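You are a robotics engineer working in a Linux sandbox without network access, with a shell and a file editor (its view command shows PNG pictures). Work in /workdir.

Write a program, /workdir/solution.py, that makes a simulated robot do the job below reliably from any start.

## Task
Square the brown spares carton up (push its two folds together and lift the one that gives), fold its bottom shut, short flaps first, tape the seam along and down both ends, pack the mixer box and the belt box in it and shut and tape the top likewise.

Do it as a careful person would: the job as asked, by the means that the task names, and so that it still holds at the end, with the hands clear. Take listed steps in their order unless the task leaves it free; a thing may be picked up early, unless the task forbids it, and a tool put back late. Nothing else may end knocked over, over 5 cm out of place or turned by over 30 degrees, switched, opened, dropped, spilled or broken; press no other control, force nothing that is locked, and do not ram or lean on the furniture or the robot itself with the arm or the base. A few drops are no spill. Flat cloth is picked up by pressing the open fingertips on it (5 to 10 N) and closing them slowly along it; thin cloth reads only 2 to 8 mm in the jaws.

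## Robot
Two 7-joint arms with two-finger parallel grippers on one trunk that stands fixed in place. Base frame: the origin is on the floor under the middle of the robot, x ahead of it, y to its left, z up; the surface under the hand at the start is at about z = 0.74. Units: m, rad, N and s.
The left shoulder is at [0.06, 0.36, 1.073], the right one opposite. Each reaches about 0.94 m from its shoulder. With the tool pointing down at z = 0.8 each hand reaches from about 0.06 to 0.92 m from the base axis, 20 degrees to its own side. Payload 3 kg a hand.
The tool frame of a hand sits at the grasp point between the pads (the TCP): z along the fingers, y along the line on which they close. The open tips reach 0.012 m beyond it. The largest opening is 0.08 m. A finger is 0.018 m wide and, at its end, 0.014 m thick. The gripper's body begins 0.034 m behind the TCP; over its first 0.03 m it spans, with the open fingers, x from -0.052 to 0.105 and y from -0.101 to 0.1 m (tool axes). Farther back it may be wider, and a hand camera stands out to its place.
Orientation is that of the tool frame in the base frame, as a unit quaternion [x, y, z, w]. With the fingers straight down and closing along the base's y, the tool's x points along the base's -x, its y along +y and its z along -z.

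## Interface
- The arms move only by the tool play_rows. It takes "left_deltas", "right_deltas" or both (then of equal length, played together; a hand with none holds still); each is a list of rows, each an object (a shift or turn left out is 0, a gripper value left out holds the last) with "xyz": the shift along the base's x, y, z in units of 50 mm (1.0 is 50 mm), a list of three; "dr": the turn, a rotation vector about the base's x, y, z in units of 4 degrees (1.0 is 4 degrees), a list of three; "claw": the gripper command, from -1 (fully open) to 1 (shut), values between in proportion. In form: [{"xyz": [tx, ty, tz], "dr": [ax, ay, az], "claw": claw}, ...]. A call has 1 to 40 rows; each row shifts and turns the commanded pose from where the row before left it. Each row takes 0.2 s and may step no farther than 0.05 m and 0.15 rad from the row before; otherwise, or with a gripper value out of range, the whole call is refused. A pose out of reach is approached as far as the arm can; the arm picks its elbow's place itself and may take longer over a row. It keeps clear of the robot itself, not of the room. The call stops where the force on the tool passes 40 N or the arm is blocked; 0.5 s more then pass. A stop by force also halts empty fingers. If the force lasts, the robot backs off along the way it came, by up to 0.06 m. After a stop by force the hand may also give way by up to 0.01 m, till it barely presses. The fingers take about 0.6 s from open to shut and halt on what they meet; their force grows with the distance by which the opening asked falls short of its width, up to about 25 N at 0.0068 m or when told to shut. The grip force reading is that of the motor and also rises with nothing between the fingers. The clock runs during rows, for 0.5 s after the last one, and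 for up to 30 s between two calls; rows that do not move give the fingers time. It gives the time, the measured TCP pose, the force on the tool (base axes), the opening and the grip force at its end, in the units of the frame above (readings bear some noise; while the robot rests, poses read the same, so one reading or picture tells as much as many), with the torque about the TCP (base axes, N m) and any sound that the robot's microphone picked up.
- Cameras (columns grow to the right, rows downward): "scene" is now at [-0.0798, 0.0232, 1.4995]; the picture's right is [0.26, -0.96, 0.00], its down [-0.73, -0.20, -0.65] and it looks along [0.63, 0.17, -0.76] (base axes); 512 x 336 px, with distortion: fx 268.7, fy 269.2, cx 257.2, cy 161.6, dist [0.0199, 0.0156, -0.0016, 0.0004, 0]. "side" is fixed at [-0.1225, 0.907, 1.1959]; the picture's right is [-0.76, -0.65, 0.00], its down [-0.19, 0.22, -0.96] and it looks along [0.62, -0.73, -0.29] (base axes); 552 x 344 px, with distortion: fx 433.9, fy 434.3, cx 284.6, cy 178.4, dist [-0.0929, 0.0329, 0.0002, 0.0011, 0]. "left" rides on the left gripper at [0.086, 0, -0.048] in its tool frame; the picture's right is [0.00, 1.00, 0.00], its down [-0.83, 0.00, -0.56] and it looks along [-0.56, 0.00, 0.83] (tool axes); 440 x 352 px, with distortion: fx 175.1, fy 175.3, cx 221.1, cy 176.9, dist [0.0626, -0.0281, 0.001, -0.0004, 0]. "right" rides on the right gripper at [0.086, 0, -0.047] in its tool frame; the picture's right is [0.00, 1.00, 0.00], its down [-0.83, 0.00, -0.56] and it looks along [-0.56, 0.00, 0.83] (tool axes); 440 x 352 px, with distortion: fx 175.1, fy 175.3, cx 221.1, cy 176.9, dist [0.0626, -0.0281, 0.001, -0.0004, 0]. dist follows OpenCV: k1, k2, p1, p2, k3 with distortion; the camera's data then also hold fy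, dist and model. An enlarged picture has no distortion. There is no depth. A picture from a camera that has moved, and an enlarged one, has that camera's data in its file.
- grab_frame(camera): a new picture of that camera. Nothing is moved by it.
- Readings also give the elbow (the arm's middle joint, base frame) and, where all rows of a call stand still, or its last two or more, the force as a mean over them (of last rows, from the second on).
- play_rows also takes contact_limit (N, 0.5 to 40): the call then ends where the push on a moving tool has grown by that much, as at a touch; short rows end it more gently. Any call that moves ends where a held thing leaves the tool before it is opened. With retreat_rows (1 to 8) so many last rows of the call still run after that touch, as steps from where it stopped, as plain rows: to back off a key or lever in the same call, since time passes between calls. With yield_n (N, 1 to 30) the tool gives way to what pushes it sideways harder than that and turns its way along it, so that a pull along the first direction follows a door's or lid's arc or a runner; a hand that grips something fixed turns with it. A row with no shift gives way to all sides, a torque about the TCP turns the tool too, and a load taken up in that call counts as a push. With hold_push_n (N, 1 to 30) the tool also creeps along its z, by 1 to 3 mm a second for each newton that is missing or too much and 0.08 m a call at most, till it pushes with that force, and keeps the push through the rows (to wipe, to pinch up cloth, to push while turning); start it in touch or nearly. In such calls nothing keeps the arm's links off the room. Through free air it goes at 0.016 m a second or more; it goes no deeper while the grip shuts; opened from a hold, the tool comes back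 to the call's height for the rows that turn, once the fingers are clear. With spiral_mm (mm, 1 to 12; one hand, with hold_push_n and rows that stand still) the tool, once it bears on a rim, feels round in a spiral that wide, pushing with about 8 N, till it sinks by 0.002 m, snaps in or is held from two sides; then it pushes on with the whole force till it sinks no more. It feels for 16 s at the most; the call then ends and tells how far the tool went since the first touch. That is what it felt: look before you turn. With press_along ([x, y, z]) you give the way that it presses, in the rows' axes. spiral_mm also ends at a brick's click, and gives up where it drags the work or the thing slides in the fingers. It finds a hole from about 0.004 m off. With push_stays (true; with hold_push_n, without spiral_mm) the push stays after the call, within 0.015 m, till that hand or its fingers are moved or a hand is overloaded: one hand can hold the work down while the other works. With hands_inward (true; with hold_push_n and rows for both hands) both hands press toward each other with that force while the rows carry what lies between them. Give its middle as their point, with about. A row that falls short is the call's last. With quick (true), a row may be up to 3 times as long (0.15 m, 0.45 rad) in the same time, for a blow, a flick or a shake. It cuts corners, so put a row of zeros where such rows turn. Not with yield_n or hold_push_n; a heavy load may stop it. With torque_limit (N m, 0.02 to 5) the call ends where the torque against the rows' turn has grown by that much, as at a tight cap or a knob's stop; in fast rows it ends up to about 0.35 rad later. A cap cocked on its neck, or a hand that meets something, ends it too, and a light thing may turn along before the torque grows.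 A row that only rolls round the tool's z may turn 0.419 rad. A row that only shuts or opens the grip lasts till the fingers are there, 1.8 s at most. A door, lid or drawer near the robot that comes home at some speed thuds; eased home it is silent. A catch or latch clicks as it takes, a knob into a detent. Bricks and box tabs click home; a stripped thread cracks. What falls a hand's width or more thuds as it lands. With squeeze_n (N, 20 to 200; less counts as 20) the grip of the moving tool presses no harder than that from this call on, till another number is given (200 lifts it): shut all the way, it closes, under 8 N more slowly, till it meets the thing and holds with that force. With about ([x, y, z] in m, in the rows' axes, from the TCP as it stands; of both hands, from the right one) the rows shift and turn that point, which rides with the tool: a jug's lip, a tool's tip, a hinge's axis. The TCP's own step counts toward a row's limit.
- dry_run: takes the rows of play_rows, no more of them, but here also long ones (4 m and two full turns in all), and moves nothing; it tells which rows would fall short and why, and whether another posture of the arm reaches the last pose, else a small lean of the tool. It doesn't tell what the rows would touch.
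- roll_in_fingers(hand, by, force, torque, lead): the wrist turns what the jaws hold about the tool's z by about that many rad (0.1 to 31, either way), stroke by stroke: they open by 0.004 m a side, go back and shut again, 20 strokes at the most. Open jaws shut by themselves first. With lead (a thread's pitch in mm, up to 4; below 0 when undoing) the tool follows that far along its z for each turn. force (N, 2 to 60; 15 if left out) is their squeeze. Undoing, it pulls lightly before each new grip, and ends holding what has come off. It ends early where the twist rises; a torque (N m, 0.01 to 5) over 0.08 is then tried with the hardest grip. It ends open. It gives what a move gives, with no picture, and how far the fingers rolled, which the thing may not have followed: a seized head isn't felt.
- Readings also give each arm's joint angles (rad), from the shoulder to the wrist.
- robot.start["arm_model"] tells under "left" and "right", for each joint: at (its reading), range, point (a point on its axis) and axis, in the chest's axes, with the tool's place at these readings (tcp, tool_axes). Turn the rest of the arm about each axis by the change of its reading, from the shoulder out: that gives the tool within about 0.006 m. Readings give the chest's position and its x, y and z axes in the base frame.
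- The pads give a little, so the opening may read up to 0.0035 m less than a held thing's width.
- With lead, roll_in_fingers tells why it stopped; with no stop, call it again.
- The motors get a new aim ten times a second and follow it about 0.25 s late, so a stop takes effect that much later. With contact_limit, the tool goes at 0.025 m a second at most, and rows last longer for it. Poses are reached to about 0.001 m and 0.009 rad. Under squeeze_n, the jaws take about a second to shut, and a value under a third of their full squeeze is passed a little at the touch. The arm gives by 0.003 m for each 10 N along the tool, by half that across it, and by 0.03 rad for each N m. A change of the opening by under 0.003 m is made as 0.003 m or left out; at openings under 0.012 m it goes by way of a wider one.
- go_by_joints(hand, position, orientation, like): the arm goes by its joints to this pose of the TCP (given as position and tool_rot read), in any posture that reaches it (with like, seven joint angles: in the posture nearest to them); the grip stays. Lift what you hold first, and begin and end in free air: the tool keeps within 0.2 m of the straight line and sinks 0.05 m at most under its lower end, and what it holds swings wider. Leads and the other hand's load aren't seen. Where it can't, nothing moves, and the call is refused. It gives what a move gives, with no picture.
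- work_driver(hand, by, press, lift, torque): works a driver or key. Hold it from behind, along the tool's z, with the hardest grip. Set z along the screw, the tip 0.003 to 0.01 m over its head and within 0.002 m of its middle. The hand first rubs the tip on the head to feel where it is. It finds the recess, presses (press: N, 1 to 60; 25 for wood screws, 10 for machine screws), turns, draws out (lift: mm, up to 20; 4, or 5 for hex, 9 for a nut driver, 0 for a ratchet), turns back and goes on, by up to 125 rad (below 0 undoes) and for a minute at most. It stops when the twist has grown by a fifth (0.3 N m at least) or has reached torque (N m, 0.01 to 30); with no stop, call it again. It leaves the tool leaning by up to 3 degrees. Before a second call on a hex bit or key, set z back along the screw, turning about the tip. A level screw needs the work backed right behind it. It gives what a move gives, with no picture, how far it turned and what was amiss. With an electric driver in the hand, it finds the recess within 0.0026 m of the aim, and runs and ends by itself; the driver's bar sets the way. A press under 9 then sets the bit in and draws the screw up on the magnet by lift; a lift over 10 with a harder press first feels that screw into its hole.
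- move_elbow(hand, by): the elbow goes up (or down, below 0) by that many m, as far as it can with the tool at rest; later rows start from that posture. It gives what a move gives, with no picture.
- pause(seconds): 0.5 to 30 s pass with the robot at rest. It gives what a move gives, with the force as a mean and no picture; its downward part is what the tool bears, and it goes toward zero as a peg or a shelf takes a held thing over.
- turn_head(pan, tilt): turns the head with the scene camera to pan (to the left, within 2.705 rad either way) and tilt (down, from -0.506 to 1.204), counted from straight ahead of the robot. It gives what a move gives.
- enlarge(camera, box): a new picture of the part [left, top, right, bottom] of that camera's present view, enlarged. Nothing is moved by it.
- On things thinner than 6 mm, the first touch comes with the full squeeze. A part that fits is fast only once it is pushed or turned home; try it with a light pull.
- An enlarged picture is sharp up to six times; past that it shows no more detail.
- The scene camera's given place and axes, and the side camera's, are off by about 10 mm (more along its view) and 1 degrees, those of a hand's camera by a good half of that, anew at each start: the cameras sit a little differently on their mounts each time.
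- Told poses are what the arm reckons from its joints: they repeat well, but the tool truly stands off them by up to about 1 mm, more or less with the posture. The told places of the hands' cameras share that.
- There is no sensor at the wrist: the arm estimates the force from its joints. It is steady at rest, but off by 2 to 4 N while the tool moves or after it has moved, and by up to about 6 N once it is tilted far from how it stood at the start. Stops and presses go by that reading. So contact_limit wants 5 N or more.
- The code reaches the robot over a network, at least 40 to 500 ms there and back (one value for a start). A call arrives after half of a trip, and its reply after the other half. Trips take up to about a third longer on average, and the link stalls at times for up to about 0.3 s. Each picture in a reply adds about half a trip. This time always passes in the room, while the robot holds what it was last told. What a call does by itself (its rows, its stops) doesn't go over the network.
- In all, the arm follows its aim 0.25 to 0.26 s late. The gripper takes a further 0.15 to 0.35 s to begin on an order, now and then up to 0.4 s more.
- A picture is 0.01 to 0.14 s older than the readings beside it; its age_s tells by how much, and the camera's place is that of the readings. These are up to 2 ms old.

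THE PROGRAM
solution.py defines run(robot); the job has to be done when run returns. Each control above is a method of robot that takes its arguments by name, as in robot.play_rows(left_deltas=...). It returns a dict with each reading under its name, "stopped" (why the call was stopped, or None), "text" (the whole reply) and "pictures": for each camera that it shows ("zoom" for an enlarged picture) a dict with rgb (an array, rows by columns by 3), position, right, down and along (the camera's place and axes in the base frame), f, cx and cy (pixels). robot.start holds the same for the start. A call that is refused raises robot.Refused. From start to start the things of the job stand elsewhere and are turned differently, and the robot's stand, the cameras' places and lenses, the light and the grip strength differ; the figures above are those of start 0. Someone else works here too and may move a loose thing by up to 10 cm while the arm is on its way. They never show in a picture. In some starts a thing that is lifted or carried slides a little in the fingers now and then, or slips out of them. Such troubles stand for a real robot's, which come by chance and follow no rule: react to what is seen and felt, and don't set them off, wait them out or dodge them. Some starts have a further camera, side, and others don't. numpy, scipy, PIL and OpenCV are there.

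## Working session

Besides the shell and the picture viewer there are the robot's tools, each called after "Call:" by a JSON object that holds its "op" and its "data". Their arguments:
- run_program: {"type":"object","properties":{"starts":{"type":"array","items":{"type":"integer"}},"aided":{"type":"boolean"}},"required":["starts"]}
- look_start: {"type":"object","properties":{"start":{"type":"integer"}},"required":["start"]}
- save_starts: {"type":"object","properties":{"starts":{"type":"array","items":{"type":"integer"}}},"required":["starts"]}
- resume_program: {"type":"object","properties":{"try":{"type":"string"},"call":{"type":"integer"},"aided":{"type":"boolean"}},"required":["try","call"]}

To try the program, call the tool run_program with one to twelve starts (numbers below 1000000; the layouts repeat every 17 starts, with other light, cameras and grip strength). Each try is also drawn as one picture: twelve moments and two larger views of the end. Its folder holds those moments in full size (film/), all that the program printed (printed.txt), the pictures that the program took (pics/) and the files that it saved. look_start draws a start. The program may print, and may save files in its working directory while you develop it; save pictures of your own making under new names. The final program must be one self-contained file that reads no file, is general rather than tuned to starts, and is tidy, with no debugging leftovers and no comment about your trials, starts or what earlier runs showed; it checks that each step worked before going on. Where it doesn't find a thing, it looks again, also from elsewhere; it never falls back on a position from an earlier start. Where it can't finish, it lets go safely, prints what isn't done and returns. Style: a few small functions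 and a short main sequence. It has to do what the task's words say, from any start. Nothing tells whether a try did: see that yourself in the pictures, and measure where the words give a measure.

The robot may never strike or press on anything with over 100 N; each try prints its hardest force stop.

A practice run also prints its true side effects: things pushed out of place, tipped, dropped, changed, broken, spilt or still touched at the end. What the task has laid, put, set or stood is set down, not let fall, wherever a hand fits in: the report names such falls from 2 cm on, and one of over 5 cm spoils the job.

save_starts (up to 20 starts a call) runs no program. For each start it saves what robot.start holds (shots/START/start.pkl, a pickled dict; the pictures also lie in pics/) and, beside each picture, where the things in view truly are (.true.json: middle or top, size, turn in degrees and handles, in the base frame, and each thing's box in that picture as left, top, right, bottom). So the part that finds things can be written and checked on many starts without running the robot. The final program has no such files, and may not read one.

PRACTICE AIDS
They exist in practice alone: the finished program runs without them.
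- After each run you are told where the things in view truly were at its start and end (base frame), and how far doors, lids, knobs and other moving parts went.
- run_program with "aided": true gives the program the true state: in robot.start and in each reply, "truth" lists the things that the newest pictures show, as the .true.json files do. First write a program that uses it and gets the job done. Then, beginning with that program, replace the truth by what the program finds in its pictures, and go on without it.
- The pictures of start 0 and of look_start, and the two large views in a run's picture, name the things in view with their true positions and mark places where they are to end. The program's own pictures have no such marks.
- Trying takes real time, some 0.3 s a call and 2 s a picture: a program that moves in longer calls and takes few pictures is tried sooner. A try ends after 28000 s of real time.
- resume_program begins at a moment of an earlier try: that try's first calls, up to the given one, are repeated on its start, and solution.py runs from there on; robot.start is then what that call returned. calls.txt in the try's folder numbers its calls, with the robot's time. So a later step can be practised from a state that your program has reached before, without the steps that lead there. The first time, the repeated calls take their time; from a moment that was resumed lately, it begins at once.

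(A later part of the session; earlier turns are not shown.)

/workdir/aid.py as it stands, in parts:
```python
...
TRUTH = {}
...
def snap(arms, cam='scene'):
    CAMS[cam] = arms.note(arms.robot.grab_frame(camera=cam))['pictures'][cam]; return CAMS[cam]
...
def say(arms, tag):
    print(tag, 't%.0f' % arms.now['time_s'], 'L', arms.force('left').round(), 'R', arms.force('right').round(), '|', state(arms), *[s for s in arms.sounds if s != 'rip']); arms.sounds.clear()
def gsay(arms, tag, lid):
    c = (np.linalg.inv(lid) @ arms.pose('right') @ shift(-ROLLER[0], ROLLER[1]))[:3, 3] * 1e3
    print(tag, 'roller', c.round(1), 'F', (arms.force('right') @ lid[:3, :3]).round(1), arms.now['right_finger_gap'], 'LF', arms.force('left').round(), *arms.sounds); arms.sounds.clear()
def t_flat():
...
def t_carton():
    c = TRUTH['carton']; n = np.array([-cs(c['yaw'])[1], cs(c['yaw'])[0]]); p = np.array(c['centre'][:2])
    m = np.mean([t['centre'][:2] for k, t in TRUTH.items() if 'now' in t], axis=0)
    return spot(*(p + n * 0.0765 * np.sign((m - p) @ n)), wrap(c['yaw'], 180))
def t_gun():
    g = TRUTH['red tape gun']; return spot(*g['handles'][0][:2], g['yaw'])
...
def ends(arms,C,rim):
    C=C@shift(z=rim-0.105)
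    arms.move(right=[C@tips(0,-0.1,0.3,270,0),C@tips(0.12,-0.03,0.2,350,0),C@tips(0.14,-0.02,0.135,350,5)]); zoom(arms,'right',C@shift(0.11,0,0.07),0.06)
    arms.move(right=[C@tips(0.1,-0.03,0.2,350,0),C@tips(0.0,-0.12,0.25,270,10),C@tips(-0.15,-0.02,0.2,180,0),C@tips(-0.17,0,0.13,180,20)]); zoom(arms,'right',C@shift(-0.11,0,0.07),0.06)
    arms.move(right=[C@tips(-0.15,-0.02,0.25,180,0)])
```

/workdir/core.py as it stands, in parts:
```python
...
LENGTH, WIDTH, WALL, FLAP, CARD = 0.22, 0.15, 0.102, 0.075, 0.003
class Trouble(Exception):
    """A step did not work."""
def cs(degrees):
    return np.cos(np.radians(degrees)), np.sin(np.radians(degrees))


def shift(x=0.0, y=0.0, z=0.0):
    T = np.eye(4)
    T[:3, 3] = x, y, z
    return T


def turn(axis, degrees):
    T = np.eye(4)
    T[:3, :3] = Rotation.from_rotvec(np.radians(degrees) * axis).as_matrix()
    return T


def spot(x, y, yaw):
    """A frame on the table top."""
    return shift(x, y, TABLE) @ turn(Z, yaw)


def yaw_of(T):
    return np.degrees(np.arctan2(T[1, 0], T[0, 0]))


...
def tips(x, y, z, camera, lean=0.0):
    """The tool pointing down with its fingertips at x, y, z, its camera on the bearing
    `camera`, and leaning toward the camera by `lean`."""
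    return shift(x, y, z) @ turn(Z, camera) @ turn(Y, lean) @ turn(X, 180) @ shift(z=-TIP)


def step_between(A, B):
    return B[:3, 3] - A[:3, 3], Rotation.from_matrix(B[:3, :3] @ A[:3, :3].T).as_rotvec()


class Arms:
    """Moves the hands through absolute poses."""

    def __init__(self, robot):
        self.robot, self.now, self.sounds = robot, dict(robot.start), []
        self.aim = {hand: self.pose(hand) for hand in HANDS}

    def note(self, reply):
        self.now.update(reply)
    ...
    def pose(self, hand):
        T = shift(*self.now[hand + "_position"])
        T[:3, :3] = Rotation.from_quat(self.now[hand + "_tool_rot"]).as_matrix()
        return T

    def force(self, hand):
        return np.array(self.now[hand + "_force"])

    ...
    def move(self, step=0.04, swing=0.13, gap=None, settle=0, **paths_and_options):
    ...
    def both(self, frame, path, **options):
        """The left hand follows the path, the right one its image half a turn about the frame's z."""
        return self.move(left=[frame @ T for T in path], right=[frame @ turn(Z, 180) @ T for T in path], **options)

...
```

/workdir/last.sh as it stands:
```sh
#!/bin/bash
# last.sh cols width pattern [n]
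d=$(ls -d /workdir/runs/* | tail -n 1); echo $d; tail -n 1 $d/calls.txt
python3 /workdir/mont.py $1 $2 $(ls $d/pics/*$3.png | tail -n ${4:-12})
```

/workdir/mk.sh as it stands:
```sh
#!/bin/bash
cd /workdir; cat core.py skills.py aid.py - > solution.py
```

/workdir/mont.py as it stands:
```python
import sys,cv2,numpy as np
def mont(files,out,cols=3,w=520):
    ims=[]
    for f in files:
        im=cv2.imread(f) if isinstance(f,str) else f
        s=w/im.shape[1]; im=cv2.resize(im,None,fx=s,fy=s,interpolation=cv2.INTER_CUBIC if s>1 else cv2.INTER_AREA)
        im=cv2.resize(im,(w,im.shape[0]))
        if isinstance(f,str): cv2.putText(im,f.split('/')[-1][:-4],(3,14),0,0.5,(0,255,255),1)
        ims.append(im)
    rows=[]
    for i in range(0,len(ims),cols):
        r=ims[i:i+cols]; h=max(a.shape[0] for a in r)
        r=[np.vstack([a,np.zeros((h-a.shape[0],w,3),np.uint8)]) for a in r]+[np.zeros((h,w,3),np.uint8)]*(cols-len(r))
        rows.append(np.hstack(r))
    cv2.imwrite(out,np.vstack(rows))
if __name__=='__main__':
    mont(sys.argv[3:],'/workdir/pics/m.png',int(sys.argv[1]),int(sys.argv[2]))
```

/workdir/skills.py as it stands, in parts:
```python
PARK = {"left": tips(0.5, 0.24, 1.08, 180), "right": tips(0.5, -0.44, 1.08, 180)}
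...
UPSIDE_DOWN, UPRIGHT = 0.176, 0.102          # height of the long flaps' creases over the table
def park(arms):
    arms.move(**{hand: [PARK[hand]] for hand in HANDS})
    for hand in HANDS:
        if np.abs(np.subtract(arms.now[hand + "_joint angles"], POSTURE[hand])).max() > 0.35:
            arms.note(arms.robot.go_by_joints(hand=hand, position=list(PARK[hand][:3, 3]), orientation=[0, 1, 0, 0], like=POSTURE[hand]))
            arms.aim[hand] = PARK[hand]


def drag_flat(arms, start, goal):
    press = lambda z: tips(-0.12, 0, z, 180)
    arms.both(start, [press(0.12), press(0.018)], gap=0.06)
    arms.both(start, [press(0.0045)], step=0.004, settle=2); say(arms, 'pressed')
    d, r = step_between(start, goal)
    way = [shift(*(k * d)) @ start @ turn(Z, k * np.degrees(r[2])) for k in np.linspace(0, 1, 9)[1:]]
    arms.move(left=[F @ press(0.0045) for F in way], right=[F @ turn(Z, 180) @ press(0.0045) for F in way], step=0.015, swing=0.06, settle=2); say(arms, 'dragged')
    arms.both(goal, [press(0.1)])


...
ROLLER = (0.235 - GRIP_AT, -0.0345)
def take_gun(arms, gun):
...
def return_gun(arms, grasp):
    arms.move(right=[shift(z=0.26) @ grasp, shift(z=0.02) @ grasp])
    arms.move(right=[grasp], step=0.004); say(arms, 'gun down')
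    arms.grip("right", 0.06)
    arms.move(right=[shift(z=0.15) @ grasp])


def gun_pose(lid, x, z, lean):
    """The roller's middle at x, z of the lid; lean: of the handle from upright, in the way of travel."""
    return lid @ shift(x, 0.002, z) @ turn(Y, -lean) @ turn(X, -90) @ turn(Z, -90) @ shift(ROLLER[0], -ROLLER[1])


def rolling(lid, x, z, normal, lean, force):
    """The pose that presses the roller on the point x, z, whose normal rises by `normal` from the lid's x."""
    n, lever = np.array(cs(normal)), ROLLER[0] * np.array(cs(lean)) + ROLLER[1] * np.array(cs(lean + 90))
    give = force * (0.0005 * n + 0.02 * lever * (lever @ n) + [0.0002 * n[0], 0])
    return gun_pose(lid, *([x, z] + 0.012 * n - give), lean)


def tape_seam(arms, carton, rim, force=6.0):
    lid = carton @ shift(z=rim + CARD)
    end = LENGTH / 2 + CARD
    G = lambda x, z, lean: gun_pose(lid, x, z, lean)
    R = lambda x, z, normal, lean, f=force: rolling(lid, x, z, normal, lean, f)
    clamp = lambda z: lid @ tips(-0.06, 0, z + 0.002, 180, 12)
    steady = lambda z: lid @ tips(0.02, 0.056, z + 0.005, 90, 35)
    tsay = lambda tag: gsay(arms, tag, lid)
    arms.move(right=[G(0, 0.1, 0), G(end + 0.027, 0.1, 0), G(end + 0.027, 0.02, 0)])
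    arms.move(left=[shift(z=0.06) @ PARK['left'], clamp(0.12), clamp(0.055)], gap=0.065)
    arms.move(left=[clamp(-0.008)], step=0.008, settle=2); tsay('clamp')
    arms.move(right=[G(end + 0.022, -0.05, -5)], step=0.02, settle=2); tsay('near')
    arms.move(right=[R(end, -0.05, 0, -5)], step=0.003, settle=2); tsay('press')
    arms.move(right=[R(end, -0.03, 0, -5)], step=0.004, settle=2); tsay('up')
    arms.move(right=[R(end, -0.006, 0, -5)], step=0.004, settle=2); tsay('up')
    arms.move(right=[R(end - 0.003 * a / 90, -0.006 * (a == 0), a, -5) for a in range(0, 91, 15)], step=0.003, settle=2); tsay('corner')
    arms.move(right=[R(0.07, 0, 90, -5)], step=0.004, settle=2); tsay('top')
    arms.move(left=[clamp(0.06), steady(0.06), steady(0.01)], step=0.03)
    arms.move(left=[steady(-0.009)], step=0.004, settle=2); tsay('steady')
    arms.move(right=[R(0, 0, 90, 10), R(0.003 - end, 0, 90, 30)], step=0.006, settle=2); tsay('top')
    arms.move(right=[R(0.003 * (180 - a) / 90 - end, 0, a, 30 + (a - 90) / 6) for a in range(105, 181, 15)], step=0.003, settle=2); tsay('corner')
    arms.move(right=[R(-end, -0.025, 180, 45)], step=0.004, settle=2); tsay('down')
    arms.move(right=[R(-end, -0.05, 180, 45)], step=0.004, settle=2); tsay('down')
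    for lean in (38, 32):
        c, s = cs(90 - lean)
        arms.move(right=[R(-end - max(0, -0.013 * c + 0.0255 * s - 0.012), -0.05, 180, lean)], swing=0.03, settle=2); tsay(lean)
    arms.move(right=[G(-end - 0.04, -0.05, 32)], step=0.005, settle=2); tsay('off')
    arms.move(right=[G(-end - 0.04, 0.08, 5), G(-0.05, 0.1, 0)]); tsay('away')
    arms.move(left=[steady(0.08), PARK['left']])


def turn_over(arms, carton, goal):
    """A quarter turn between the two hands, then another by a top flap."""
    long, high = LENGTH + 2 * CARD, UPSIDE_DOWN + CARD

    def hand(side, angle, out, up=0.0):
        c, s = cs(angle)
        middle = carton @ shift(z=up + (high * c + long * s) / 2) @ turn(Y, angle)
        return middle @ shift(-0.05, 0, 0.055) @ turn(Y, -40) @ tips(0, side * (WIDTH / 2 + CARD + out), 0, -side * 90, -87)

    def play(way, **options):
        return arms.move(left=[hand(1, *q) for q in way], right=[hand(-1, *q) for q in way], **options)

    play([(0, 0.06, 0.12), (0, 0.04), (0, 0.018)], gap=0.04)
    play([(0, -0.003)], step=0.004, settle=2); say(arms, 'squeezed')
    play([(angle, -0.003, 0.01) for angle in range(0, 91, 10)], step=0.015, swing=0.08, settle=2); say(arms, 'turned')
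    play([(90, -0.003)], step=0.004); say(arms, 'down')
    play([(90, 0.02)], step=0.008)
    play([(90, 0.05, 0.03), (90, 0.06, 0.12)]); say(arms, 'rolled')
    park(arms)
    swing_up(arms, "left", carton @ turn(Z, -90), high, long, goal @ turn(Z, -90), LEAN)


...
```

```bash
cd /workdir
python3 - <<'E'
s=open('core.py').read()
s=s.replace('''class Arms:''','''def way_between(A, B, parts=8):
    """Frames on the table that lead from A to B."""
    d, r = step_between(A, B)
    return [shift(*(k * d)) @ A @ turn(Z, k * np.degrees(r[2])) for k in np.linspace(0, 1, parts + 1)[1:]]


class Arms:''')
open('core.py','w').write(s)
s=open('skills.py').read()
a=s.index('def rolling'); b=s.index('def turn_over')
s=s[:a]+'''def rolling(lid, x, z, normal, lean, force):
    """The pose that presses the roller on the point x, z, whose normal rises by `normal` from the lid's x."""
    n, lever = np.array(cs(normal)), ROLLER[0] * np.array(cs(lean)) + ROLLER[1] * np.array(cs(lean + 90))
    give = force * (0.0005 * n + 0.02 * lever * (lever @ n))
    return gun_pose(lid, *([x, z] + 0.0105 * n - give), lean)


def roller_at(arms, lid):
    return (np.linalg.inv(lid) @ arms.pose("right") @ shift(-ROLLER[0], ROLLER[1]))[:3, 3]


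def bear_on(arms, lid, x, z, normal, lean, force):
    """Presses the roller on the card; gives the lid's frame, shifted to where the card is felt."""
    n = np.array([cs(normal)[0], 0, cs(normal)[1]])
    for _ in range(5):
        arms.move(right=[rolling(lid, x, z, normal, lean, force)], step=0.003, settle=2)
        off = (roller_at(arms, lid) - [x, 0, z]) @ n - 0.0105
        gsay(arms, 'bear %.1f' % (off * 1e3), lid)
        lid = lid @ shift(*(off * n))
        if abs(off) < 0.0012:
            return lid
    raise Trouble("the roller does not meet the carton")


def tape_seam(arms, carton, rim, wall=7.0, top=9.0):
    lid = first = carton @ shift(z=rim + CARD)
    end, tail = LENGTH / 2 + CARD, -0.052
    G = lambda x, z, lean: gun_pose(lid, x, z, lean)
    R = lambda x, z, normal, lean: rolling(lid, x, z, normal, lean, wall + (top - wall) * cs(normal)[1] ** 2)
    clamp = lambda z: first @ tips(-0.06, 0, z + 0.002, 180, 12)
    steady = lambda z: first @ tips(0.02, 0.056, z + 0.005, 90, 35)
    tsay = lambda tag: gsay(arms, tag, first)
    arms.move(right=[G(0, 0.1, 0), G(end + 0.027, 0.1, 0), G(end + 0.027, 0.02, 0)])
    arms.move(left=[shift(z=0.06) @ PARK['left'], clamp(0.12), clamp(0.055)], gap=0.065)
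    arms.move(left=[clamp(-0.006)], step=0.008, settle=2); tsay('clamp')
    arms.move(right=[G(end + 0.024, tail, -5)], step=0.02)
    lid = bear_on(arms, lid, end, tail, 0, -5, wall)
    arms.move(right=[R(end, -0.03, 0, -5)], step=0.004, settle=2); tsay('up')
    arms.move(right=[R(end, -0.005, 0, -5)], step=0.004, settle=2); tsay('up')
    arms.move(right=[R(end - 0.003 * a / 90, -0.002 * cs(a)[0], a, -5) for a in range(15, 91, 15)], step=0.003); tsay('corner')
    lid = bear_on(arms, lid, end - 0.012, 0, 90, -5, top)
    arms.move(right=[R(0.07, 0, 90, -5)], step=0.005, settle=2); tsay('top')
    arms.move(left=[clamp(0.06), steady(0.06), steady(0.01)], step=0.03)
    arms.move(left=[steady(-0.007)], step=0.004, settle=2); tsay('steady')
    arms.move(right=[R(0, 0, 90, 10), R(0.003 - end, 0, 90, 35)], step=0.006, settle=2); tsay('top')
    arms.move(right=[R(0.003 * a / 90 - end, -0.002 * cs(a)[0], 180 - a, 52 - a / 5.3) for a in range(75, -1, -15)], step=0.003, settle=2); tsay('corner')
    arms.move(right=[R(-end, -0.025, 180, 52)], step=0.004, settle=2); tsay('down')
    arms.move(right=[R(-end, tail, 180, 52)], step=0.004, settle=2); tsay('down')
    for lean in (45, 41, 38, 35, 32):
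        c, s = cs(90 - lean)
        arms.move(right=[R(-end - max(0, -0.013 * c + 0.0255 * s - 0.012), tail, 180, lean)], swing=0.03, settle=2); tsay(lean)
    arms.move(right=[G(-end - 0.04, tail, 32)], step=0.005, settle=2); tsay('off')
    arms.move(right=[G(-end - 0.04, 0.08, 5), G(-0.05, 0.1, 0)]); tsay('away')
    arms.move(left=[steady(0.08), PARK['left']])


def shunt(arms, carton, rim, goal):
    """Slides the standing carton to the goal between the fingers of both hands."""
    side = lambda out, up=0.0: tips(0, WIDTH / 2 + CARD + 0.008 + out, rim - 0.025 + up, 90, 25)
    arms.both(carton, [side(0.025, 0.12), side(0.025)], gap=0.08)
    arms.both(carton, [side(-0.002)], step=0.004, settle=2); say(arms, 'shunt')
    way = way_between(carton, goal)
    arms.move(left=[F @ side(-0.002) for F in way], right=[F @ turn(Z, 180) @ side(-0.002) for F in way], step=0.01, swing=0.05, settle=2); say(arms, 'shunted')
    arms.both(goal, [side(0.02)], step=0.008)
    arms.both(goal, [side(0.025, 0.12)])


'''+s[b:]
s=s.replace('''    d, r = step_between(start, goal)
    way = [shift(*(k * d)) @ start @ turn(Z, k * np.degrees(r[2])) for k in np.linspace(0, 1, 9)[1:]]
''','''    way = way_between(start, goal)
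''')
open('skills.py','w').write(s)
E
./mk.sh <<'E'
def run(robot):
    arms=Arms(robot); C=spot(0.568,-0.109,-11); D=spot(0.55,-0.12,20)
    try:
        shunt(arms,C,UPRIGHT,D); park(arms); snap(arms); print(t_carton()[:3,3],yaw_of(t_carton()))
        g=take_gun(arms,t_gun())
        if not 0.02<arms.now['right_finger_gap']<0.023: print('lost'); return
        tape_seam(arms,D,UPRIGHT); return_gun(arms,g); park(arms); ends(arms,D,UPRIGHT)
    except Trouble as e: print(e); return
E
```

```text
(no output)
```

Call:
{"op": "resume_program", "data": {"try": "041_start1", "call": 140, "aided": true}}

```text
start 1: the program ran to its end; ended at 601 s after 55 calls; force stops 0; side effects: none; picture: runs/044_start1/film.png
truly, at the start (base frame, m): brown spares carton middle [0.585, -0.035, 0.742], turned -90.0 degrees; mixer box middle [0.559, 0.243, 0.759], turned 63.0 degrees; brown spares carton inside top [0.54, -0.035, 0.818], turned -90.0 degrees; belt box middle [0.736, 0.246, 0.757], turned 80.0 degrees; brown spares carton back wall middle [0.585, -0.185, 0.751], turned to 178.0 degrees (shut 90.0, open 0.0); brown spares carton back top flap middle [0.674, -0.185, 0.751], turned to 0.0 degrees (shut 90.0, open 0.0); brown spares carton right wall middle [0.585, -0.22, 0.744], turned to 2.0 degrees (shut 90.0, open 0.0); brown spares carton right top flap middle [0.67, -0.22, 0.744], turned to -0.0 degrees (shut 90.0, open 0.0); brown spares carton back bottom flap middle [0.496, -0.185, 0.751], turned to 0.0 degrees (shut 90.0, open 0.0); brown spares carton front top flap middle [0.674, -0.035, 0.742], turned to 0.0 degrees (shut 90.0, open 0.0); brown spares carton left wall middle [0.585, 0.0, 0.748], turned to 2.0 degrees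 (shut 90.0, open 0.0); brown spares carton right bottom flap middle [0.5, -0.22, 0.744], turned to -0.0 degrees (shut 90.0, open 0.0); brown spares carton left top flap middle [0.67, 0.0, 0.748], turned to 0.0 degrees (shut 90.0, open 0.0); brown spares carton front bottom flap middle [0.496, -0.035, 0.742], turned to 0.0 degrees (shut 90.0, open 0.0); brown spares carton left bottom flap middle [0.5, 0.0, 0.748], turned to 0.0 degrees (shut 90.0, open 0.0); red tape gun middle [0.619, -0.436, 0.769], turned 10.0 degrees
truly, at the end (base frame, m): brown spares carton middle [0.513, -0.215, 0.792], turned -161.0 degrees; mixer box middle [0.489, -0.143, 0.763], turned 109.0 degrees; brown spares carton inside top [0.488, -0.143, 0.748], turned -161.0 degrees; belt box middle [0.489, -0.143, 0.799], turned 108.0 degrees; brown spares carton right top flap middle [0.417, -0.166, 0.839], turned to 90.1 degrees (shut 90.0, open 0.0); brown spares carton front top flap middle [0.5, -0.179, 0.843], turned to 90.3 degrees (shut 90.0, open 0.0); brown spares carton back top flap middle [0.474, -0.107, 0.843], turned to 90.3 degrees (shut 90.0, open 0.0); brown spares carton right wall middle [0.381, -0.179, 0.792], turned to 89.1 degrees (shut 90.0, open 0.0); brown spares carton left top flap middle [0.557, -0.12, 0.839], turned to 90.1 degrees (shut 90.0, open 0.0); brown spares carton back wall middle [0.461, -0.07, 0.792], turned to 90.9 degrees (shut 90.0, open 0.0); brown spares carton right bottom flap middle [0.417, -0.166, 0.745], turned to 89.7 degrees (shut 90.0, open 0.0); brown spares carton front bottom flap middle [0.5, -0.179, 0.742], turned to 90.0 degrees (shut 90.0, open 0.0); brown spares carton left wall middle [0.593, -0.107, 0.792], turned to 89.1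 degrees (shut 90.0, open 0.0); brown spares carton left bottom flap middle [0.557, -0.12, 0.745], turned to 89.7 degrees (shut 90.0, open 0.0); red tape gun middle [0.621, -0.438, 0.769], turned 10.0 degrees
truly, parts that move: brown spares carton back wall turns from 90 (shut) to 0 (open) degrees: 178 at the start, 90.9 to 178 on the way, 90.9 at the end; brown spares carton back top flap turns from 90 (shut) to 0 (open) degrees: 0 at the start, -58.2 to 90.3 on the way, 90.3 at the end; brown spares carton right wall turns from 90 (shut) to 0 (open) degrees: 2 at the start, 2 to 89.1 on the way, 89.1 at the end; brown spares carton right top flap turns from 90 (shut) to 0 (open) degrees: -0 at the start, -0 to 149.6 on the way, 90.1 at the end; brown spares carton back bottom flap turns from 90 (shut) to 0 (open) degrees: 0 at the start, 0 to 90 on the way, 90 at the end; brown spares carton front top flap turns from 90 (shut) to 0 (open) degrees: 0 at the start, -59.5 to 90.3 on the way, 90.3 at the end; brown spares carton left wall turns from 90 (shut) to 0 (open) degrees: 2 at the start, 2 to 89.1 on the way, 89.1 at the end; brown spares carton right bottom flap turns from 90 (shut) to 0 (open) degrees: -0 at the start, -0 to 89.9 on the way, 89.7 at the end
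shunt t458 L [1. 8. 0.] R [-2. -8. -1.] | Bb=90 Bt=46 fbf=90 ftf=45 lbf=89 ltf=88 lw=89 rbf=89 rtf=89 [0.553, -0.184, 0.792] y169 t90
shunted t463 L [-2.  8.  1.] R [ 2. -8.  0.] | Bb=90 Bt=46 fbf=90 ftf=44 lbf=89 ltf=88 lw=89 rbf=89 rtf=88 [0.593, -0.186, 0.792] y-160 t90
[ 0.567 -0.114  0.74 ] 19.999999999999996
gap 0.0218
clamp roller [139.9   2.5  19. ] F [ 2.2 -1.5 -5.1] 0.0218 LF [ 1. -2. 12.]
bear 2.2 roller [125.7   2.7 -52.9] F [11.   0.7 -4.6] 0.0232 LF [-1. -1. 13.] rip snap rip
bear 0.1 roller [123.6   2.8 -52.7] F [ 8.2  0.4 -5.1] 0.0232 LF [-1. -1. 13.]
up roller [125.5   2.3 -31.3] F [ 8.2 -1.3 -5.6] 0.0232 LF [-1. -1. 13.] snap rip
up roller [125.5   1.7  -6.1] F [ 8.8 -0.9 -5.7] 0.0232 LF [-2. -1. 13.] rip
corner roller [122.7   2.2   5.3] F [ 7.9  0.  -1.6] 0.0232 LF [-2. -1. 13.] rip
bear -2.3 roller [115.1   3.2   8.2] F [11.2  0.3  3.5] 0.0234 LF [-1. -1. 13.]
bear -0.2 roller [115.3   3.3  10.3] F [10.9 -0.1  8.3] 0.0234 LF [-1. -1. 13.]
top roller [88.5  3.2  7. ] F [12.   1.1  8.1] 0.0266 LF [-1. -1. 13.]
steady roller [73.3  2.6  3.2] F [ 2.7 -0.5 -4.8] 0.0218 LF [-1.  3. 16.]
top roller [-106.8    2.2    2.4] F [ 2.7 -0.1  1.2] 0.0239 LF [-2.  2. 14.] rip rip rip rip
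corner roller [-111.7    1.5   -1. ] F [3.5 0.4 2.9] 0.0235 LF [-2.  1. 14.]
down roller [-107.2    1.2  -18.2] F [0.2 0.  8.1] 0.0258 LF [-2.  1. 14.] rip
down roller [-105.2    1.   -43.2] F [ 0.9 -0.8 10.7] 0.0293 LF [-1.  1. 14.] rip
45 roller [-103.1    2.1  -43. ] F [-0.3 -0.5 10.9] 0.0301 LF [-1.  1. 14.]
41 roller [-101.8    1.8  -43.1] F [-0.5 -0.1 10.8] 0.0307 LF [-1.  1. 14.] rip
38 roller [-100.3    1.1  -43. ] F [-0.7  0.1 13.5] 0.0312 LF [-1.  1. 14.]
35 roller [-101.     2.1  -43.5] F [ 0.4  0.8 13. ] 0.0318 LF [-1.  1. 13.]
32 roller [-100.5    2.   -43.6] F [-0.7  0.1 14.6] 0.0325 LF [-1.  1. 13.]
off roller [-135.2    1.4  -46.2] F [ 4.3 -0.4 12.4] 0.033 LF [-1.  1. 14.] rip
away roller [-47.7   1.8  95.5] F [ 2.   0.2 -3.6] 0.0218 LF [-2.  2. 14.] rip snap
gun down t572 L [-1. -0.  0.] R [-1.  2.  5.] | Bb=90 Bt=90 fbf=90 ftf=90 lbf=89 ltf=90 lw=89 rbf=89 rtf=90 [0.513, -0.215, 0.792] y-161 t90
```

```bash
cd /workdir && sed -n '141,152p' runs/044_start1/calls.txt | tr '\n' ';'
python3 - <<'E'
s=open('aid.py').read()
s=s.replace("arms.force('left').round(), *arms.sounds); arms.sounds.clear()","(arms.force('left') @ lid[:3, :3]).round(), (np.linalg.inv(lid) @ t_carton())[:2, 3].round(3) if 'carton' in TRUTH else '', *arms.sounds); arms.sounds.clear()")
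open('aid.py','w').write(s)
E
./mk.sh <<'E'
def run(robot):
    arms=Arms(robot); snap(arms); D=t_carton(); print(D[:3,3])
    try:
        g=take_gun(arms,t_gun())
        if not 0.02<arms.now['right_finger_gap']<0.023: print('lost'); return
        tape_seam(arms,D,UPRIGHT); return_gun(arms,g); park(arms); snap(arms); ends(arms,t_carton(),UPRIGHT)
    except Trouble as e: print(e); return
E
```

```text
141 455.6 s play_rows;142 458.3 s play_rows;143 462.8 s play_rows;144 464.4 s play_rows;145 466.1 s play_rows;146 470.2 s play_rows;147 471.3 s go_by_joints;148 473.0 s go_by_joints;149 473.4 s grab_frame;150 476.0 s play_rows;151 477.5 s play_rows;152 479.3 s play_rows;
```

Call:
{"op": "resume_program", "data": {"try": "044_start1", "call": 149, "aided": true}}

```text
start 1: the program ran to its end; ended at 601 s after 47 calls; force stops 0; side effects: none; picture: runs/045_start1/film.png
truly, at the start (base frame, m): brown spares carton middle [0.585, -0.035, 0.742], turned -90.0 degrees; mixer box middle [0.559, 0.243, 0.759], turned 63.0 degrees; brown spares carton inside top [0.54, -0.035, 0.818], turned -90.0 degrees; belt box middle [0.736, 0.246, 0.757], turned 80.0 degrees; brown spares carton back wall middle [0.585, -0.185, 0.751], turned to 178.0 degrees (shut 90.0, open 0.0); brown spares carton back top flap middle [0.674, -0.185, 0.751], turned to 0.0 degrees (shut 90.0, open 0.0); brown spares carton right wall middle [0.585, -0.22, 0.744], turned to 2.0 degrees (shut 90.0, open 0.0); brown spares carton right top flap middle [0.67, -0.22, 0.744], turned to -0.0 degrees (shut 90.0, open 0.0); brown spares carton back bottom flap middle [0.496, -0.185, 0.751], turned to 0.0 degrees (shut 90.0, open 0.0); brown spares carton front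 top flap middle [0.674, -0.035, 0.742], turned to 0.0 degrees (shut 90.0, open 0.0); brown spares carton left wall middle [0.585, 0.0, 0.748], turned to 2.0 degrees (shut 90.0, open 0.0); brown spares carton right bottom flap middle [0.5, -0.22, 0.744], turned to -0.0 degrees (shut 90.0, open 0.0); brown spares carton left top flap middle [0.67, 0.0, 0.748], turned to 0.0 degrees (shut 90.0, open 0.0); brown spares carton front bottom flap middle [0.496, -0.035, 0.742], turned to 0.0 degrees (shut 90.0, open 0.0); brown spares carton left bottom flap middle [0.5, 0.0, 0.748], turned to 0.0 degrees (shut 90.0, open 0.0); red tape gun middle [0.619, -0.436, 0.769], turned 10.0 degrees
truly, at the end (base frame, m): brown spares carton middle [0.592, -0.187, 0.792], turned -160.0 degrees; brown spares carton right top flap middle [0.495, -0.14, 0.839], turned to 90.1 degrees (shut 90.0, open 0.0); brown spares carton right wall middle [0.459, -0.153, 0.792], turned to 89.1 degrees (shut 90.0, open 0.0); brown spares carton front top flap middle [0.579, -0.151, 0.843], turned to 90.3 degrees (shut 90.0, open 0.0); brown spares carton back top flap middle [0.551, -0.079, 0.843], turned to 90.3 degrees (shut 90.0, open 0.0); brown spares carton back wall middle [0.538, -0.043, 0.792], turned to 90.9 degrees (shut 90.0, open 0.0); brown spares carton front bottom flap middle [0.579, -0.151, 0.742], turned to 90.0 degrees (shut 90.0, open 0.0); red tape gun middle [0.616, -0.437, 0.769], turned 10.0 degrees
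truly, parts that move: brown spares carton back wall turns from 90 (shut) to 0 (open) degrees: 178 at the start, 90.9 to 178 on the way, 90.9 at the end; brown spares carton back top flap turns from 90 (shut) to 0 (open) degrees: 0 at the start, 0 to 90.3 on the way, 90.3 at the end; brown spares carton right wall turns from 90 (shut) to 0 (open) degrees: 2 at the start, 2 to 89.1 on the way, 89.1 at the end; brown spares carton right top flap turns from 90 (shut) to 0 (open) degrees: -0 at the start, -0 to 90.1 on the way, 90.1 at the end; brown spares carton back bottom flap turns from 90 (shut) to 0 (open) degrees: 0 at the start, 0 to 0 on the way, 0 at the end; brown spares carton front top flap turns from 90 (shut) to 0 (open) degrees: 0 at the start, 0 to 90.3 on the way, 90.3 at the end; brown spares carton left wall turns from 90 (shut) to 0 (open) degrees: 2 at the start, 2 to 89.1 on the way, 89.1 at the end; brown spares carton right bottom flap turns from 90 (shut) to 0 (open) degrees: -0 at the start, -0 to -0 on the way, -0 at the end
[ 0.567 -0.114  0.74 ]
gap 0.0218
clamp roller [140.5   2.9  19.2] F [ 2.1 -1.5 -4.5] 0.0218 LF [ 0.  1. 12.] [0. 0.]
bear -0.5 roller [123.    3.4 -52.3] F [ 9.3  0.6 -4.3] 0.0218 LF [-0.  1. 12.] [0. 0.] rip
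up roller [121.8   2.9 -30. ] F [ 6.2  0.1 -6.1] 0.0218 LF [-1.  1. 12.] [-0.    -0.001] rip
up roller [121.8   2.6  -5.1] F [ 7.5 -0.3 -6.3] 0.0218 LF [-2.  3. 12.] [-0.    -0.001] rip
corner roller [115.7   3.    5.1] F [ 6.5 -1.4 -3.9] 0.0218 LF [-2.  2. 12.] [-0.    -0.001] rip
bear -4.4 roller [112.8   3.    6.1] F [ 9.9 -0.5 -1. ] 0.0223 LF [-2.  2. 12.] [ 0.    -0.001]
bear -0.3 roller [112.8   3.4  10.2] F [11.1 -0.5  7.8] 0.0223 LF [-1.  2. 11.] [ 0.    -0.001]
top roller [84.2  4.7  7.1] F [10.8  0.  12.4] 0.0251 LF [-1.  2. 11.] [-0.    -0.001]
steady roller [84.1  5.   6.9] F [10.2  0.4 12. ] 0.0251 LF [-2.  3. 13.] [-0.    -0.001]
top roller [-109.4    2.7    0.1] F [ 2.8 -1.3  1. ] 0.0232 LF [-1.  2. 14.] [-0.001 -0.001] rip rip rip rip rip rip
corner roller [-112.9    2.6   -1.9] F [ 1.9 -0.1  4.6] 0.023 LF [-1.  2. 14.] [-0.001 -0.001]
down roller [-109.2    3.2  -20.4] F [ 2.3 -0.6  9.5] 0.0256 LF [-1.  2. 14.] [-0.001 -0.001] rip
down roller [-108.1    2.8  -45.2] F [-0.4 -0.3 11.1] 0.0294 LF [-1.  1. 14.] [-0.001 -0.001] rip
45 roller [-105.3    2.9  -45.8] F [ 2.6 -0.1  9.3] 0.0302 LF [-1.  1. 14.] [-0.001 -0.001]
41 roller [-103.8    2.7  -45.2] F [ 0.8 -0.1 11. ] 0.0307 LF [-1.  1. 14.] [-0.001 -0.001] rip
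38 roller [-102.3    2.7  -45.5] F [ 0.4  0.1 13.1] 0.0312 LF [-0.  1. 14.] [-0.001 -0.001]
35 roller [-104.2    2.5  -45.5] F [ 0.5 -1.  12.1] 0.0318 LF [-0.  1. 14.] [-0.001 -0.001]
32 roller [-102.9    1.9  -45.8] F [ 1.  -0.2 14.5] 0.0323 LF [-0.  1. 14.] [-0.001 -0.001]
off roller [-135.8    1.8  -46.8] F [ 5.2 -0.2 14.3] 0.0325 LF [-0.  1. 14.] [-0.001 -0.001] rip
away roller [-49.7   2.7  93.2] F [ 1.8 -1.5 -4. ] 0.0218 LF [-1.  1. 14.] [-0.001 -0.001] rip snap
gun down t571 L [-1. -1.  0.] R [-1.  0.  6.] | Bt=90 fbf=90 ftf=90 ltf=90 rtf=90 [0.592, -0.187, 0.792] y-160 t90
```

```bash
cd /workdir && python3 - <<'E'
s=open('skills.py').read()
a=s.index('def gun_pose'); b=s.index('def shunt')
s=s[:a]+'''class Roller:
    """Poses of the hand that holds the gun, told by the place of the roller's middle along and over the seam."""
    RADIUS = 0.0105

    def __init__(self, arms, lid):
        self.arms, self.lid, self.lever = arms, lid, np.array(ROLLER)

    def at(self, x, z, lean):
        """lean: of the handle from upright, in the way of travel."""
        return self.lid @ shift(x, 0, z) @ turn(Y, -lean) @ turn(X, -90) @ turn(Z, -90) @ shift(self.lever[0], -self.lever[1])

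    def on(self, x, z, lean, normal, force):
        """Pressed on the point x, z of the card, against the arm's give."""
        n, arm = np.array(cs(normal)), self.lever @ [cs(lean), cs(lean + 90)]
        return self.at(*([x, z] + self.RADIUS * n - force * (0.0005 * n + 0.02 * arm * (arm @ n))), lean)

    def bear(self, x, z, lean, normal, force):
        """Presses on the card and learns where it is: a wall's place, or the gun's length."""
        n = np.array([cs(normal)[0], 0, cs(normal)[1]])
        for _ in range(5):
            self.arms.move(right=[self.on(x, z, lean, normal, force)], step=0.003, settle=2)
            felt = np.linalg.solve(self.lid, self.arms.pose("right") @ [-self.lever[0], self.lever[1], 0, 1])[:3]
            off = (felt - [x, 0, z]) @ n - self.RADIUS
            gsay(self.arms, 'bear %.1f' % (off * 1e3), self.lid)
            self.lid = self.lid @ shift(off * n[0])
            self.lever[0] += off * n[2]
            if abs(off) < 0.0012:
                return
        raise Trouble("the roller does not meet the carton")


def tape_seam(arms, carton, rim, wall=6.5, top=9.0):
    lid = carton @ shift(z=rim + CARD)
    end, tail, roller = LENGTH / 2 + CARD, -0.052, Roller(arms, lid)
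    at, on = roller.at, roller.on
    clamp = lambda z: lid @ tips(-0.06, 0, z + 0.002, 180, 12)
    steady = lambda z: lid @ tips(0.02, 0.06, z + 0.005, 90, 35)
    tsay = lambda tag: gsay(arms, tag, lid)
    arms.move(right=[at(0, 0.1, 0), at(end + 0.027, 0.1, 0), at(end + 0.027, 0.02, 0)])
    arms.move(left=[shift(z=0.06) @ PARK['left'], clamp(0.12), clamp(0.055)], gap=0.065)
    arms.move(left=[clamp(-0.007)], step=0.008, settle=2); tsay('clamp')
    arms.move(right=[at(end + 0.024, tail, -5)], step=0.02)
    roller.bear(end, tail, -5, 0, wall)
    arms.move(right=[on(end, 0, -5, 0, wall)], step=0.004, settle=2); tsay('up')
    arms.move(right=[at(end + x, z, -5) for x, z in ((-0.001, 0.006), (-0.005, 0.01), (-0.013, 0.0095), (-0.02, 0.007))], step=0.003, settle=2); tsay('corner')
    roller.bear(end - 0.023, 0, -5, 90, top)
    arms.move(right=[on(0.07, 0, -5, 90, top)], step=0.005, settle=2); tsay('top')
    arms.move(left=[clamp(0.06), steady(0.06), steady(0.01)], step=0.03)
    arms.move(left=[steady(-0.007)], step=0.004, settle=2); tsay('steady')
    arms.move(right=[on(0, 0, 10, 90, top), on(0.006 - end, 0, 35, 90, 0.8 * top)], step=0.006, settle=2); tsay('top')
    arms.move(right=[at(-end - x, z, lean) for x, z, lean in ((0.004, 0.006, 40), (0.011, 0.001, 46), (0.0115, -0.008, 52))], step=0.003, swing=0.04, settle=2); tsay('corner')
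    roller.bear(-end, -0.012, 52, 180, wall)
    arms.move(right=[on(-end, tail, 52, 180, wall)], step=0.004, settle=2); tsay('down')
    for lean in (45, 41, 38, 35, 32):
        c, s = cs(90 - lean)
        arms.move(right=[on(-end - max(0, -0.013 * c + 0.0255 * s - 0.012), tail, lean, 180, wall)], swing=0.03, settle=2); tsay(lean)
    arms.move(right=[at(-end - 0.04, tail, 32)], step=0.005, settle=2); tsay('off')
    arms.move(right=[at(-end - 0.04, 0.08, 5), at(-0.05, 0.1, 0)]); tsay('away')
    arms.move(left=[steady(0.08), PARK['left']])


'''+s[b:]
open('skills.py','w').write(s)
E
./mk.sh <<'E'
def run(robot):
    arms=Arms(robot); snap(arms); D=t_carton(); print(D[:3,3])
    try:
        g=take_gun(arms,t_gun())
        if not 0.02<arms.now['right_finger_gap']<0.023: print('lost'); return
        tape_seam(arms,D,UPRIGHT); return_gun(arms,g); park(arms); snap(arms); ends(arms,t_carton(),UPRIGHT)
    except Trouble as e: print(e); return
E
```

```text
(no output)
```

Call:
{"op": "resume_program", "data": {"try": "044_start1", "call": 149, "aided": true}}

```text
start 1: the program ran to its end; ended at 599 s after 45 calls; force stops 0; side effects: none; picture: runs/046_start1/film.png
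truly, at the start (base frame, m): brown spares carton middle [0.585, -0.035, 0.742], turned -90.0 degrees; mixer box middle [0.559, 0.243, 0.759], turned 63.0 degrees; brown spares carton inside top [0.54, -0.035, 0.818], turned -90.0 degrees; belt box middle [0.736, 0.246, 0.757], turned 80.0 degrees; brown spares carton back wall middle [0.585, -0.185, 0.751], turned to 178.0 degrees (shut 90.0, open 0.0); brown spares carton back top flap middle [0.674, -0.185, 0.751], turned to 0.0 degrees (shut 90.0, open 0.0); brown spares carton right wall middle [0.585, -0.22, 0.744], turned to 2.0 degrees (shut 90.0, open 0.0); brown spares carton right top flap middle [0.67, -0.22, 0.744], turned to -0.0 degrees (shut 90.0, open 0.0); brown spares carton back bottom flap middle [0.496, -0.185, 0.751], turned to 0.0 degrees (shut 90.0, open 0.0); brown spares carton front top flap middle [0.674, -0.035, 0.742], turned to 0.0 degrees (shut 90.0, open 0.0); brown spares carton left wall middle [0.585, 0.0, 0.748], turned to 2.0 degrees (shut 90.0, open 0.0); brown spares carton right bottom flap middle [0.5, -0.22, 0.744], turned to -0.0 degrees (shut 90.0, open 0.0); brown spares carton left top flap middle [0.67, 0.0, 0.748], turned to 0.0 degrees (shut 90.0, open 0.0); brown spares carton front bottom flap middle [0.496, -0.035, 0.742], turned to 0.0 degrees (shut 90.0, open 0.0); brown spares carton left bottom flap middle [0.5, 0.0, 0.748], turned to 0.0 degrees (shut 90.0, open 0.0); red tape gun middle [0.619, -0.436, 0.769], turned 10.0 degrees
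truly, at the end (base frame, m): brown spares carton middle [0.594, -0.186, 0.792], turned -160.0 degrees; brown spares carton right top flap middle [0.497, -0.139, 0.839], turned to 89.9 degrees (shut 90.0, open 0.0); brown spares carton right wall middle [0.461, -0.153, 0.792], turned to 89.1 degrees (shut 90.0, open 0.0); brown spares carton front top flap middle [0.581, -0.15, 0.843], turned to 90.2 degrees (shut 90.0, open 0.0); brown spares carton back top flap middle [0.552, -0.079, 0.843], turned to 90.2 degrees (shut 90.0, open 0.0); brown spares carton right bottom flap middle [0.497, -0.139, 0.745], turned to 89.7 degrees (shut 90.0, open 0.0); brown spares carton back wall middle [0.539, -0.043, 0.792], turned to 90.9 degrees (shut 90.0, open 0.0); brown spares carton left top flap middle [0.636, -0.09, 0.839], turned to 89.9 degrees (shut 90.0, open 0.0); brown spares carton front bottom flap middle [0.581, -0.15, 0.742], turned to 90.0 degrees (shut 90.0, open 0.0); red tape gun middle [0.623, -0.438, 0.769], turned 10.0 degrees
truly, parts that move: brown spares carton back wall turns from 90 (shut) to 0 (open) degrees: 178 at the start, 90.9 to 178 on the way, 90.9 at the end; brown spares carton back top flap turns from 90 (shut) to 0 (open) degrees: 0 at the start, 0 to 90.3 on the way, 90.2 at the end; brown spares carton right wall turns from 90 (shut) to 0 (open) degrees: 2 at the start, 2 to 89.1 on the way, 89.1 at the end; brown spares carton right top flap turns from 90 (shut) to 0 (open) degrees: -0 at the start, -0 to 90.1 on the way, 89.9 at the end; brown spares carton back bottom flap turns from 90 (shut) to 0 (open) degrees: 0 at the start, 0 to 0 on the way, 0 at the end; brown spares carton front top flap turns from 90 (shut) to 0 (open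) degrees: 0 at the start, 0 to 90.3 on the way, 90.2 at the end; brown spares carton left wall turns from 90 (shut) to 0 (open) degrees: 2 at the start, 2 to 89.1 on the way, 89.1 at the end; brown spares carton right bottom flap turns from 90 (shut) to 0 (open) degrees: -0 at the start, -0 to 89.7 on the way, 89.7 at the end
[ 0.567 -0.114  0.74 ]
gap 0.0218
clamp roller [140.1   1.7  19. ] F [ 2.7 -1.5 -5.1] 0.0218 LF [ 2.  1. 14.] [0. 0.]
bear -0.4 roller [123.1   1.4 -51.9] F [ 9.   1.2 -5.2] 0.0218 LF [ 1.  0. 14.] [0. 0.] rip
up roller [120.8   1.    0.5] F [ 5.8 -0.6 -3.2] 0.0218 LF [ 1.  1. 14.] [0. 0.] rip rip rip
corner roller [91.8  1.9 11.5] F [ 4.5 -0.8  6.5] 0.0218 LF [ 2. -1. 13.] [0. 0.]
bear 1.0 roller [91.5  1.9 11.5] F [ 5.1 -0.7  8.9] 0.0218 LF [ 2. -1. 13.] [0. 0.]
top roller [70.8  2.4 11.4] F [ 4.  -0.2  9.9] 0.0218 LF [ 2. -1. 13.] [0. 0.] rip
steady roller [69.8  2.3 11.4] F [ 3.6 -0.7  7.1] 0.0218 LF [-1.  4. 15.] [0. 0.]
top roller [-108.7    0.6    7.7] F [ 3.5 -1.3 -0.2] 0.0223 LF [-1.  4. 15.] [0. 0.] rip rip rip rip rip rip rip rip
corner roller [-126.9    1.   -10.1] F [ 1.  -0.5 -3.6] 0.0218 LF [-1.  4. 15.] [-0.    -0.001]
bear 0.0 roller [-124.3    1.3  -14.1] F [-5.5 -0.1 -4.2] 0.022 LF [-0.  4. 15.] [ 0.    -0.001] rip
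down roller [-124.3    1.1  -53.9] F [-4.6  0.1 -2.5] 0.0221 LF [-0.  4. 15.] [0. 0.] rip rip snap rip
45 roller [-123.9    1.   -53.5] F [-2.9 -0.9 -5.1] 0.0221 LF [-0.  4. 15.] [0. 0.]
41 roller [-124.6    0.6  -52.9] F [-5.4  0.3 -4.2] 0.0223 LF [-0.  3. 14.] [0. 0.] snap
38 roller [-125.6    1.   -52.9] F [-7.5 -0.2 -4.2] 0.0223 LF [ 0.  3. 14.] [ 0.001 -0.   ]
35 roller [-126.     0.9  -53. ] F [-5.5  0.3 -2.7] 0.0223 LF [-0.  3. 14.] [ 0.001 -0.   ]
32 roller [-127.4    1.1  -50.9] F [-8.8 -0.6 -0.3] 0.0223 LF [ 0.  3. 14.] [ 0.001 -0.   ]
off roller [-154.1   -0.7  -52. ] F [ 2.3  0.5 -4.7] 0.022 LF [-0.  3. 15.] [ 0.001 -0.   ]
away roller [-49.3  -0.6 100.6] F [ 1.7  0.6 -3.1] 0.0218 LF [-1.  4. 15.] [ 0.001 -0.   ]
gun down t570 L [-1. -0.  0.] R [-0.  1. -1.] | Bt=90 fbf=90 ftf=90 ltf=89 rbf=89 rtf=89 [0.594, -0.186, 0.792] y-160 t90
```

```bash
cd /workdir && ./last.sh 2 600 zoom
```

```text
/workdir/runs/046_start1
194 598.4 s play_rows
```

View /workdir/pics/m.png

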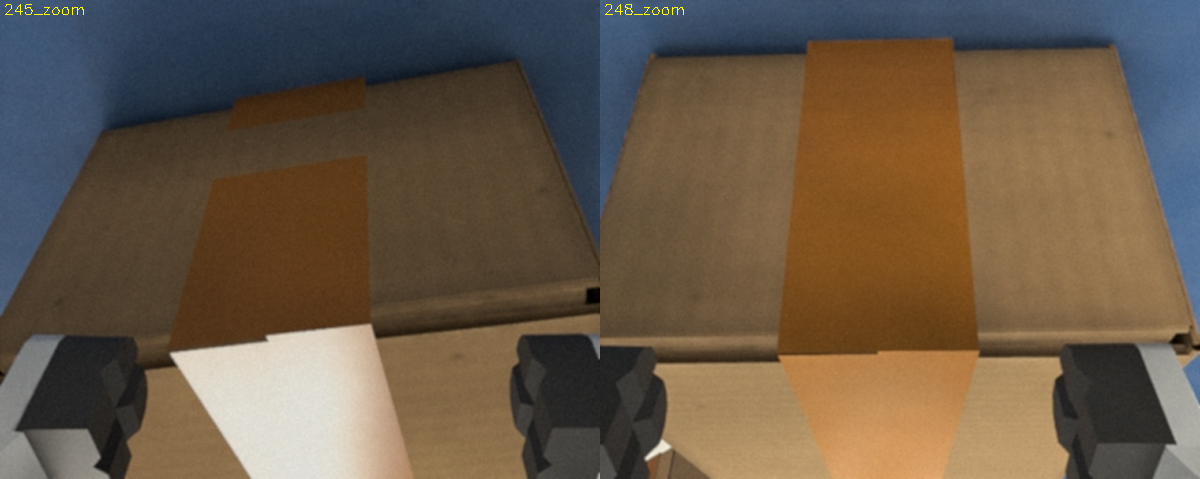

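```bash
cd /workdir && sed -n '150,176p' runs/046_start1/calls.txt | tr '\n' ';'; ./mk.sh <<'E'
def run(robot):
    arms=Arms(robot); lid=spot(0.567,-0.114,20)@shift(z=UPRIGHT+CARD); roller=Roller(arms,lid@shift(-0.0004)); roller.lever[0]+=0.001
    at,on=roller.at,roller.on; end=0.113; tsay=lambda tag: gsay(arms,tag,lid)
    try:
        tsay('start'); L=60
        arms.move(right=[at(-end-0.012,-0.009,L)],step=0.003,swing=0.04)
        roller.bear(-end,-0.012,L,180,5.5)
        for z in range(18,70,6):
            arms.move(right=[on(-end,-z/1e3,L,180,5.5)],step=0.004,settle=1); tsay(z)
        for lean in range(56,33,-3):
            arms.move(right=[on(-end,-0.066,lean,180,5.5)],swing=0.03,settle=1); tsay(lean)
    except Trouble as e: print(e); return
E
```

```text
150 473.9 s grab_frame;151 476.6 s play_rows;152 478.1 s play_rows;153 479.5 s play_rows;154 481.2 s play_rows;155 483.2 s play_rows;156 488.8 s play_rows;157 492.9 s play_rows;158 495.8 s play_rows;159 497.4 s play_rows;160 500.3 s play_rows;161 504.4 s play_rows;162 507.9 s play_rows;163 509.4 s play_rows;164 511.6 s play_rows;165 516.0 s play_rows;166 518.3 s play_rows;167 527.2 s play_rows;168 531.2 s play_rows;169 538.5 s play_rows;170 540.4 s play_rows;171 543.9 s play_rows;172 546.2 s play_rows;173 548.1 s play_rows;174 549.8 s play_rows;175 551.6 s play_rows;176 553.2 s play_rows;
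```

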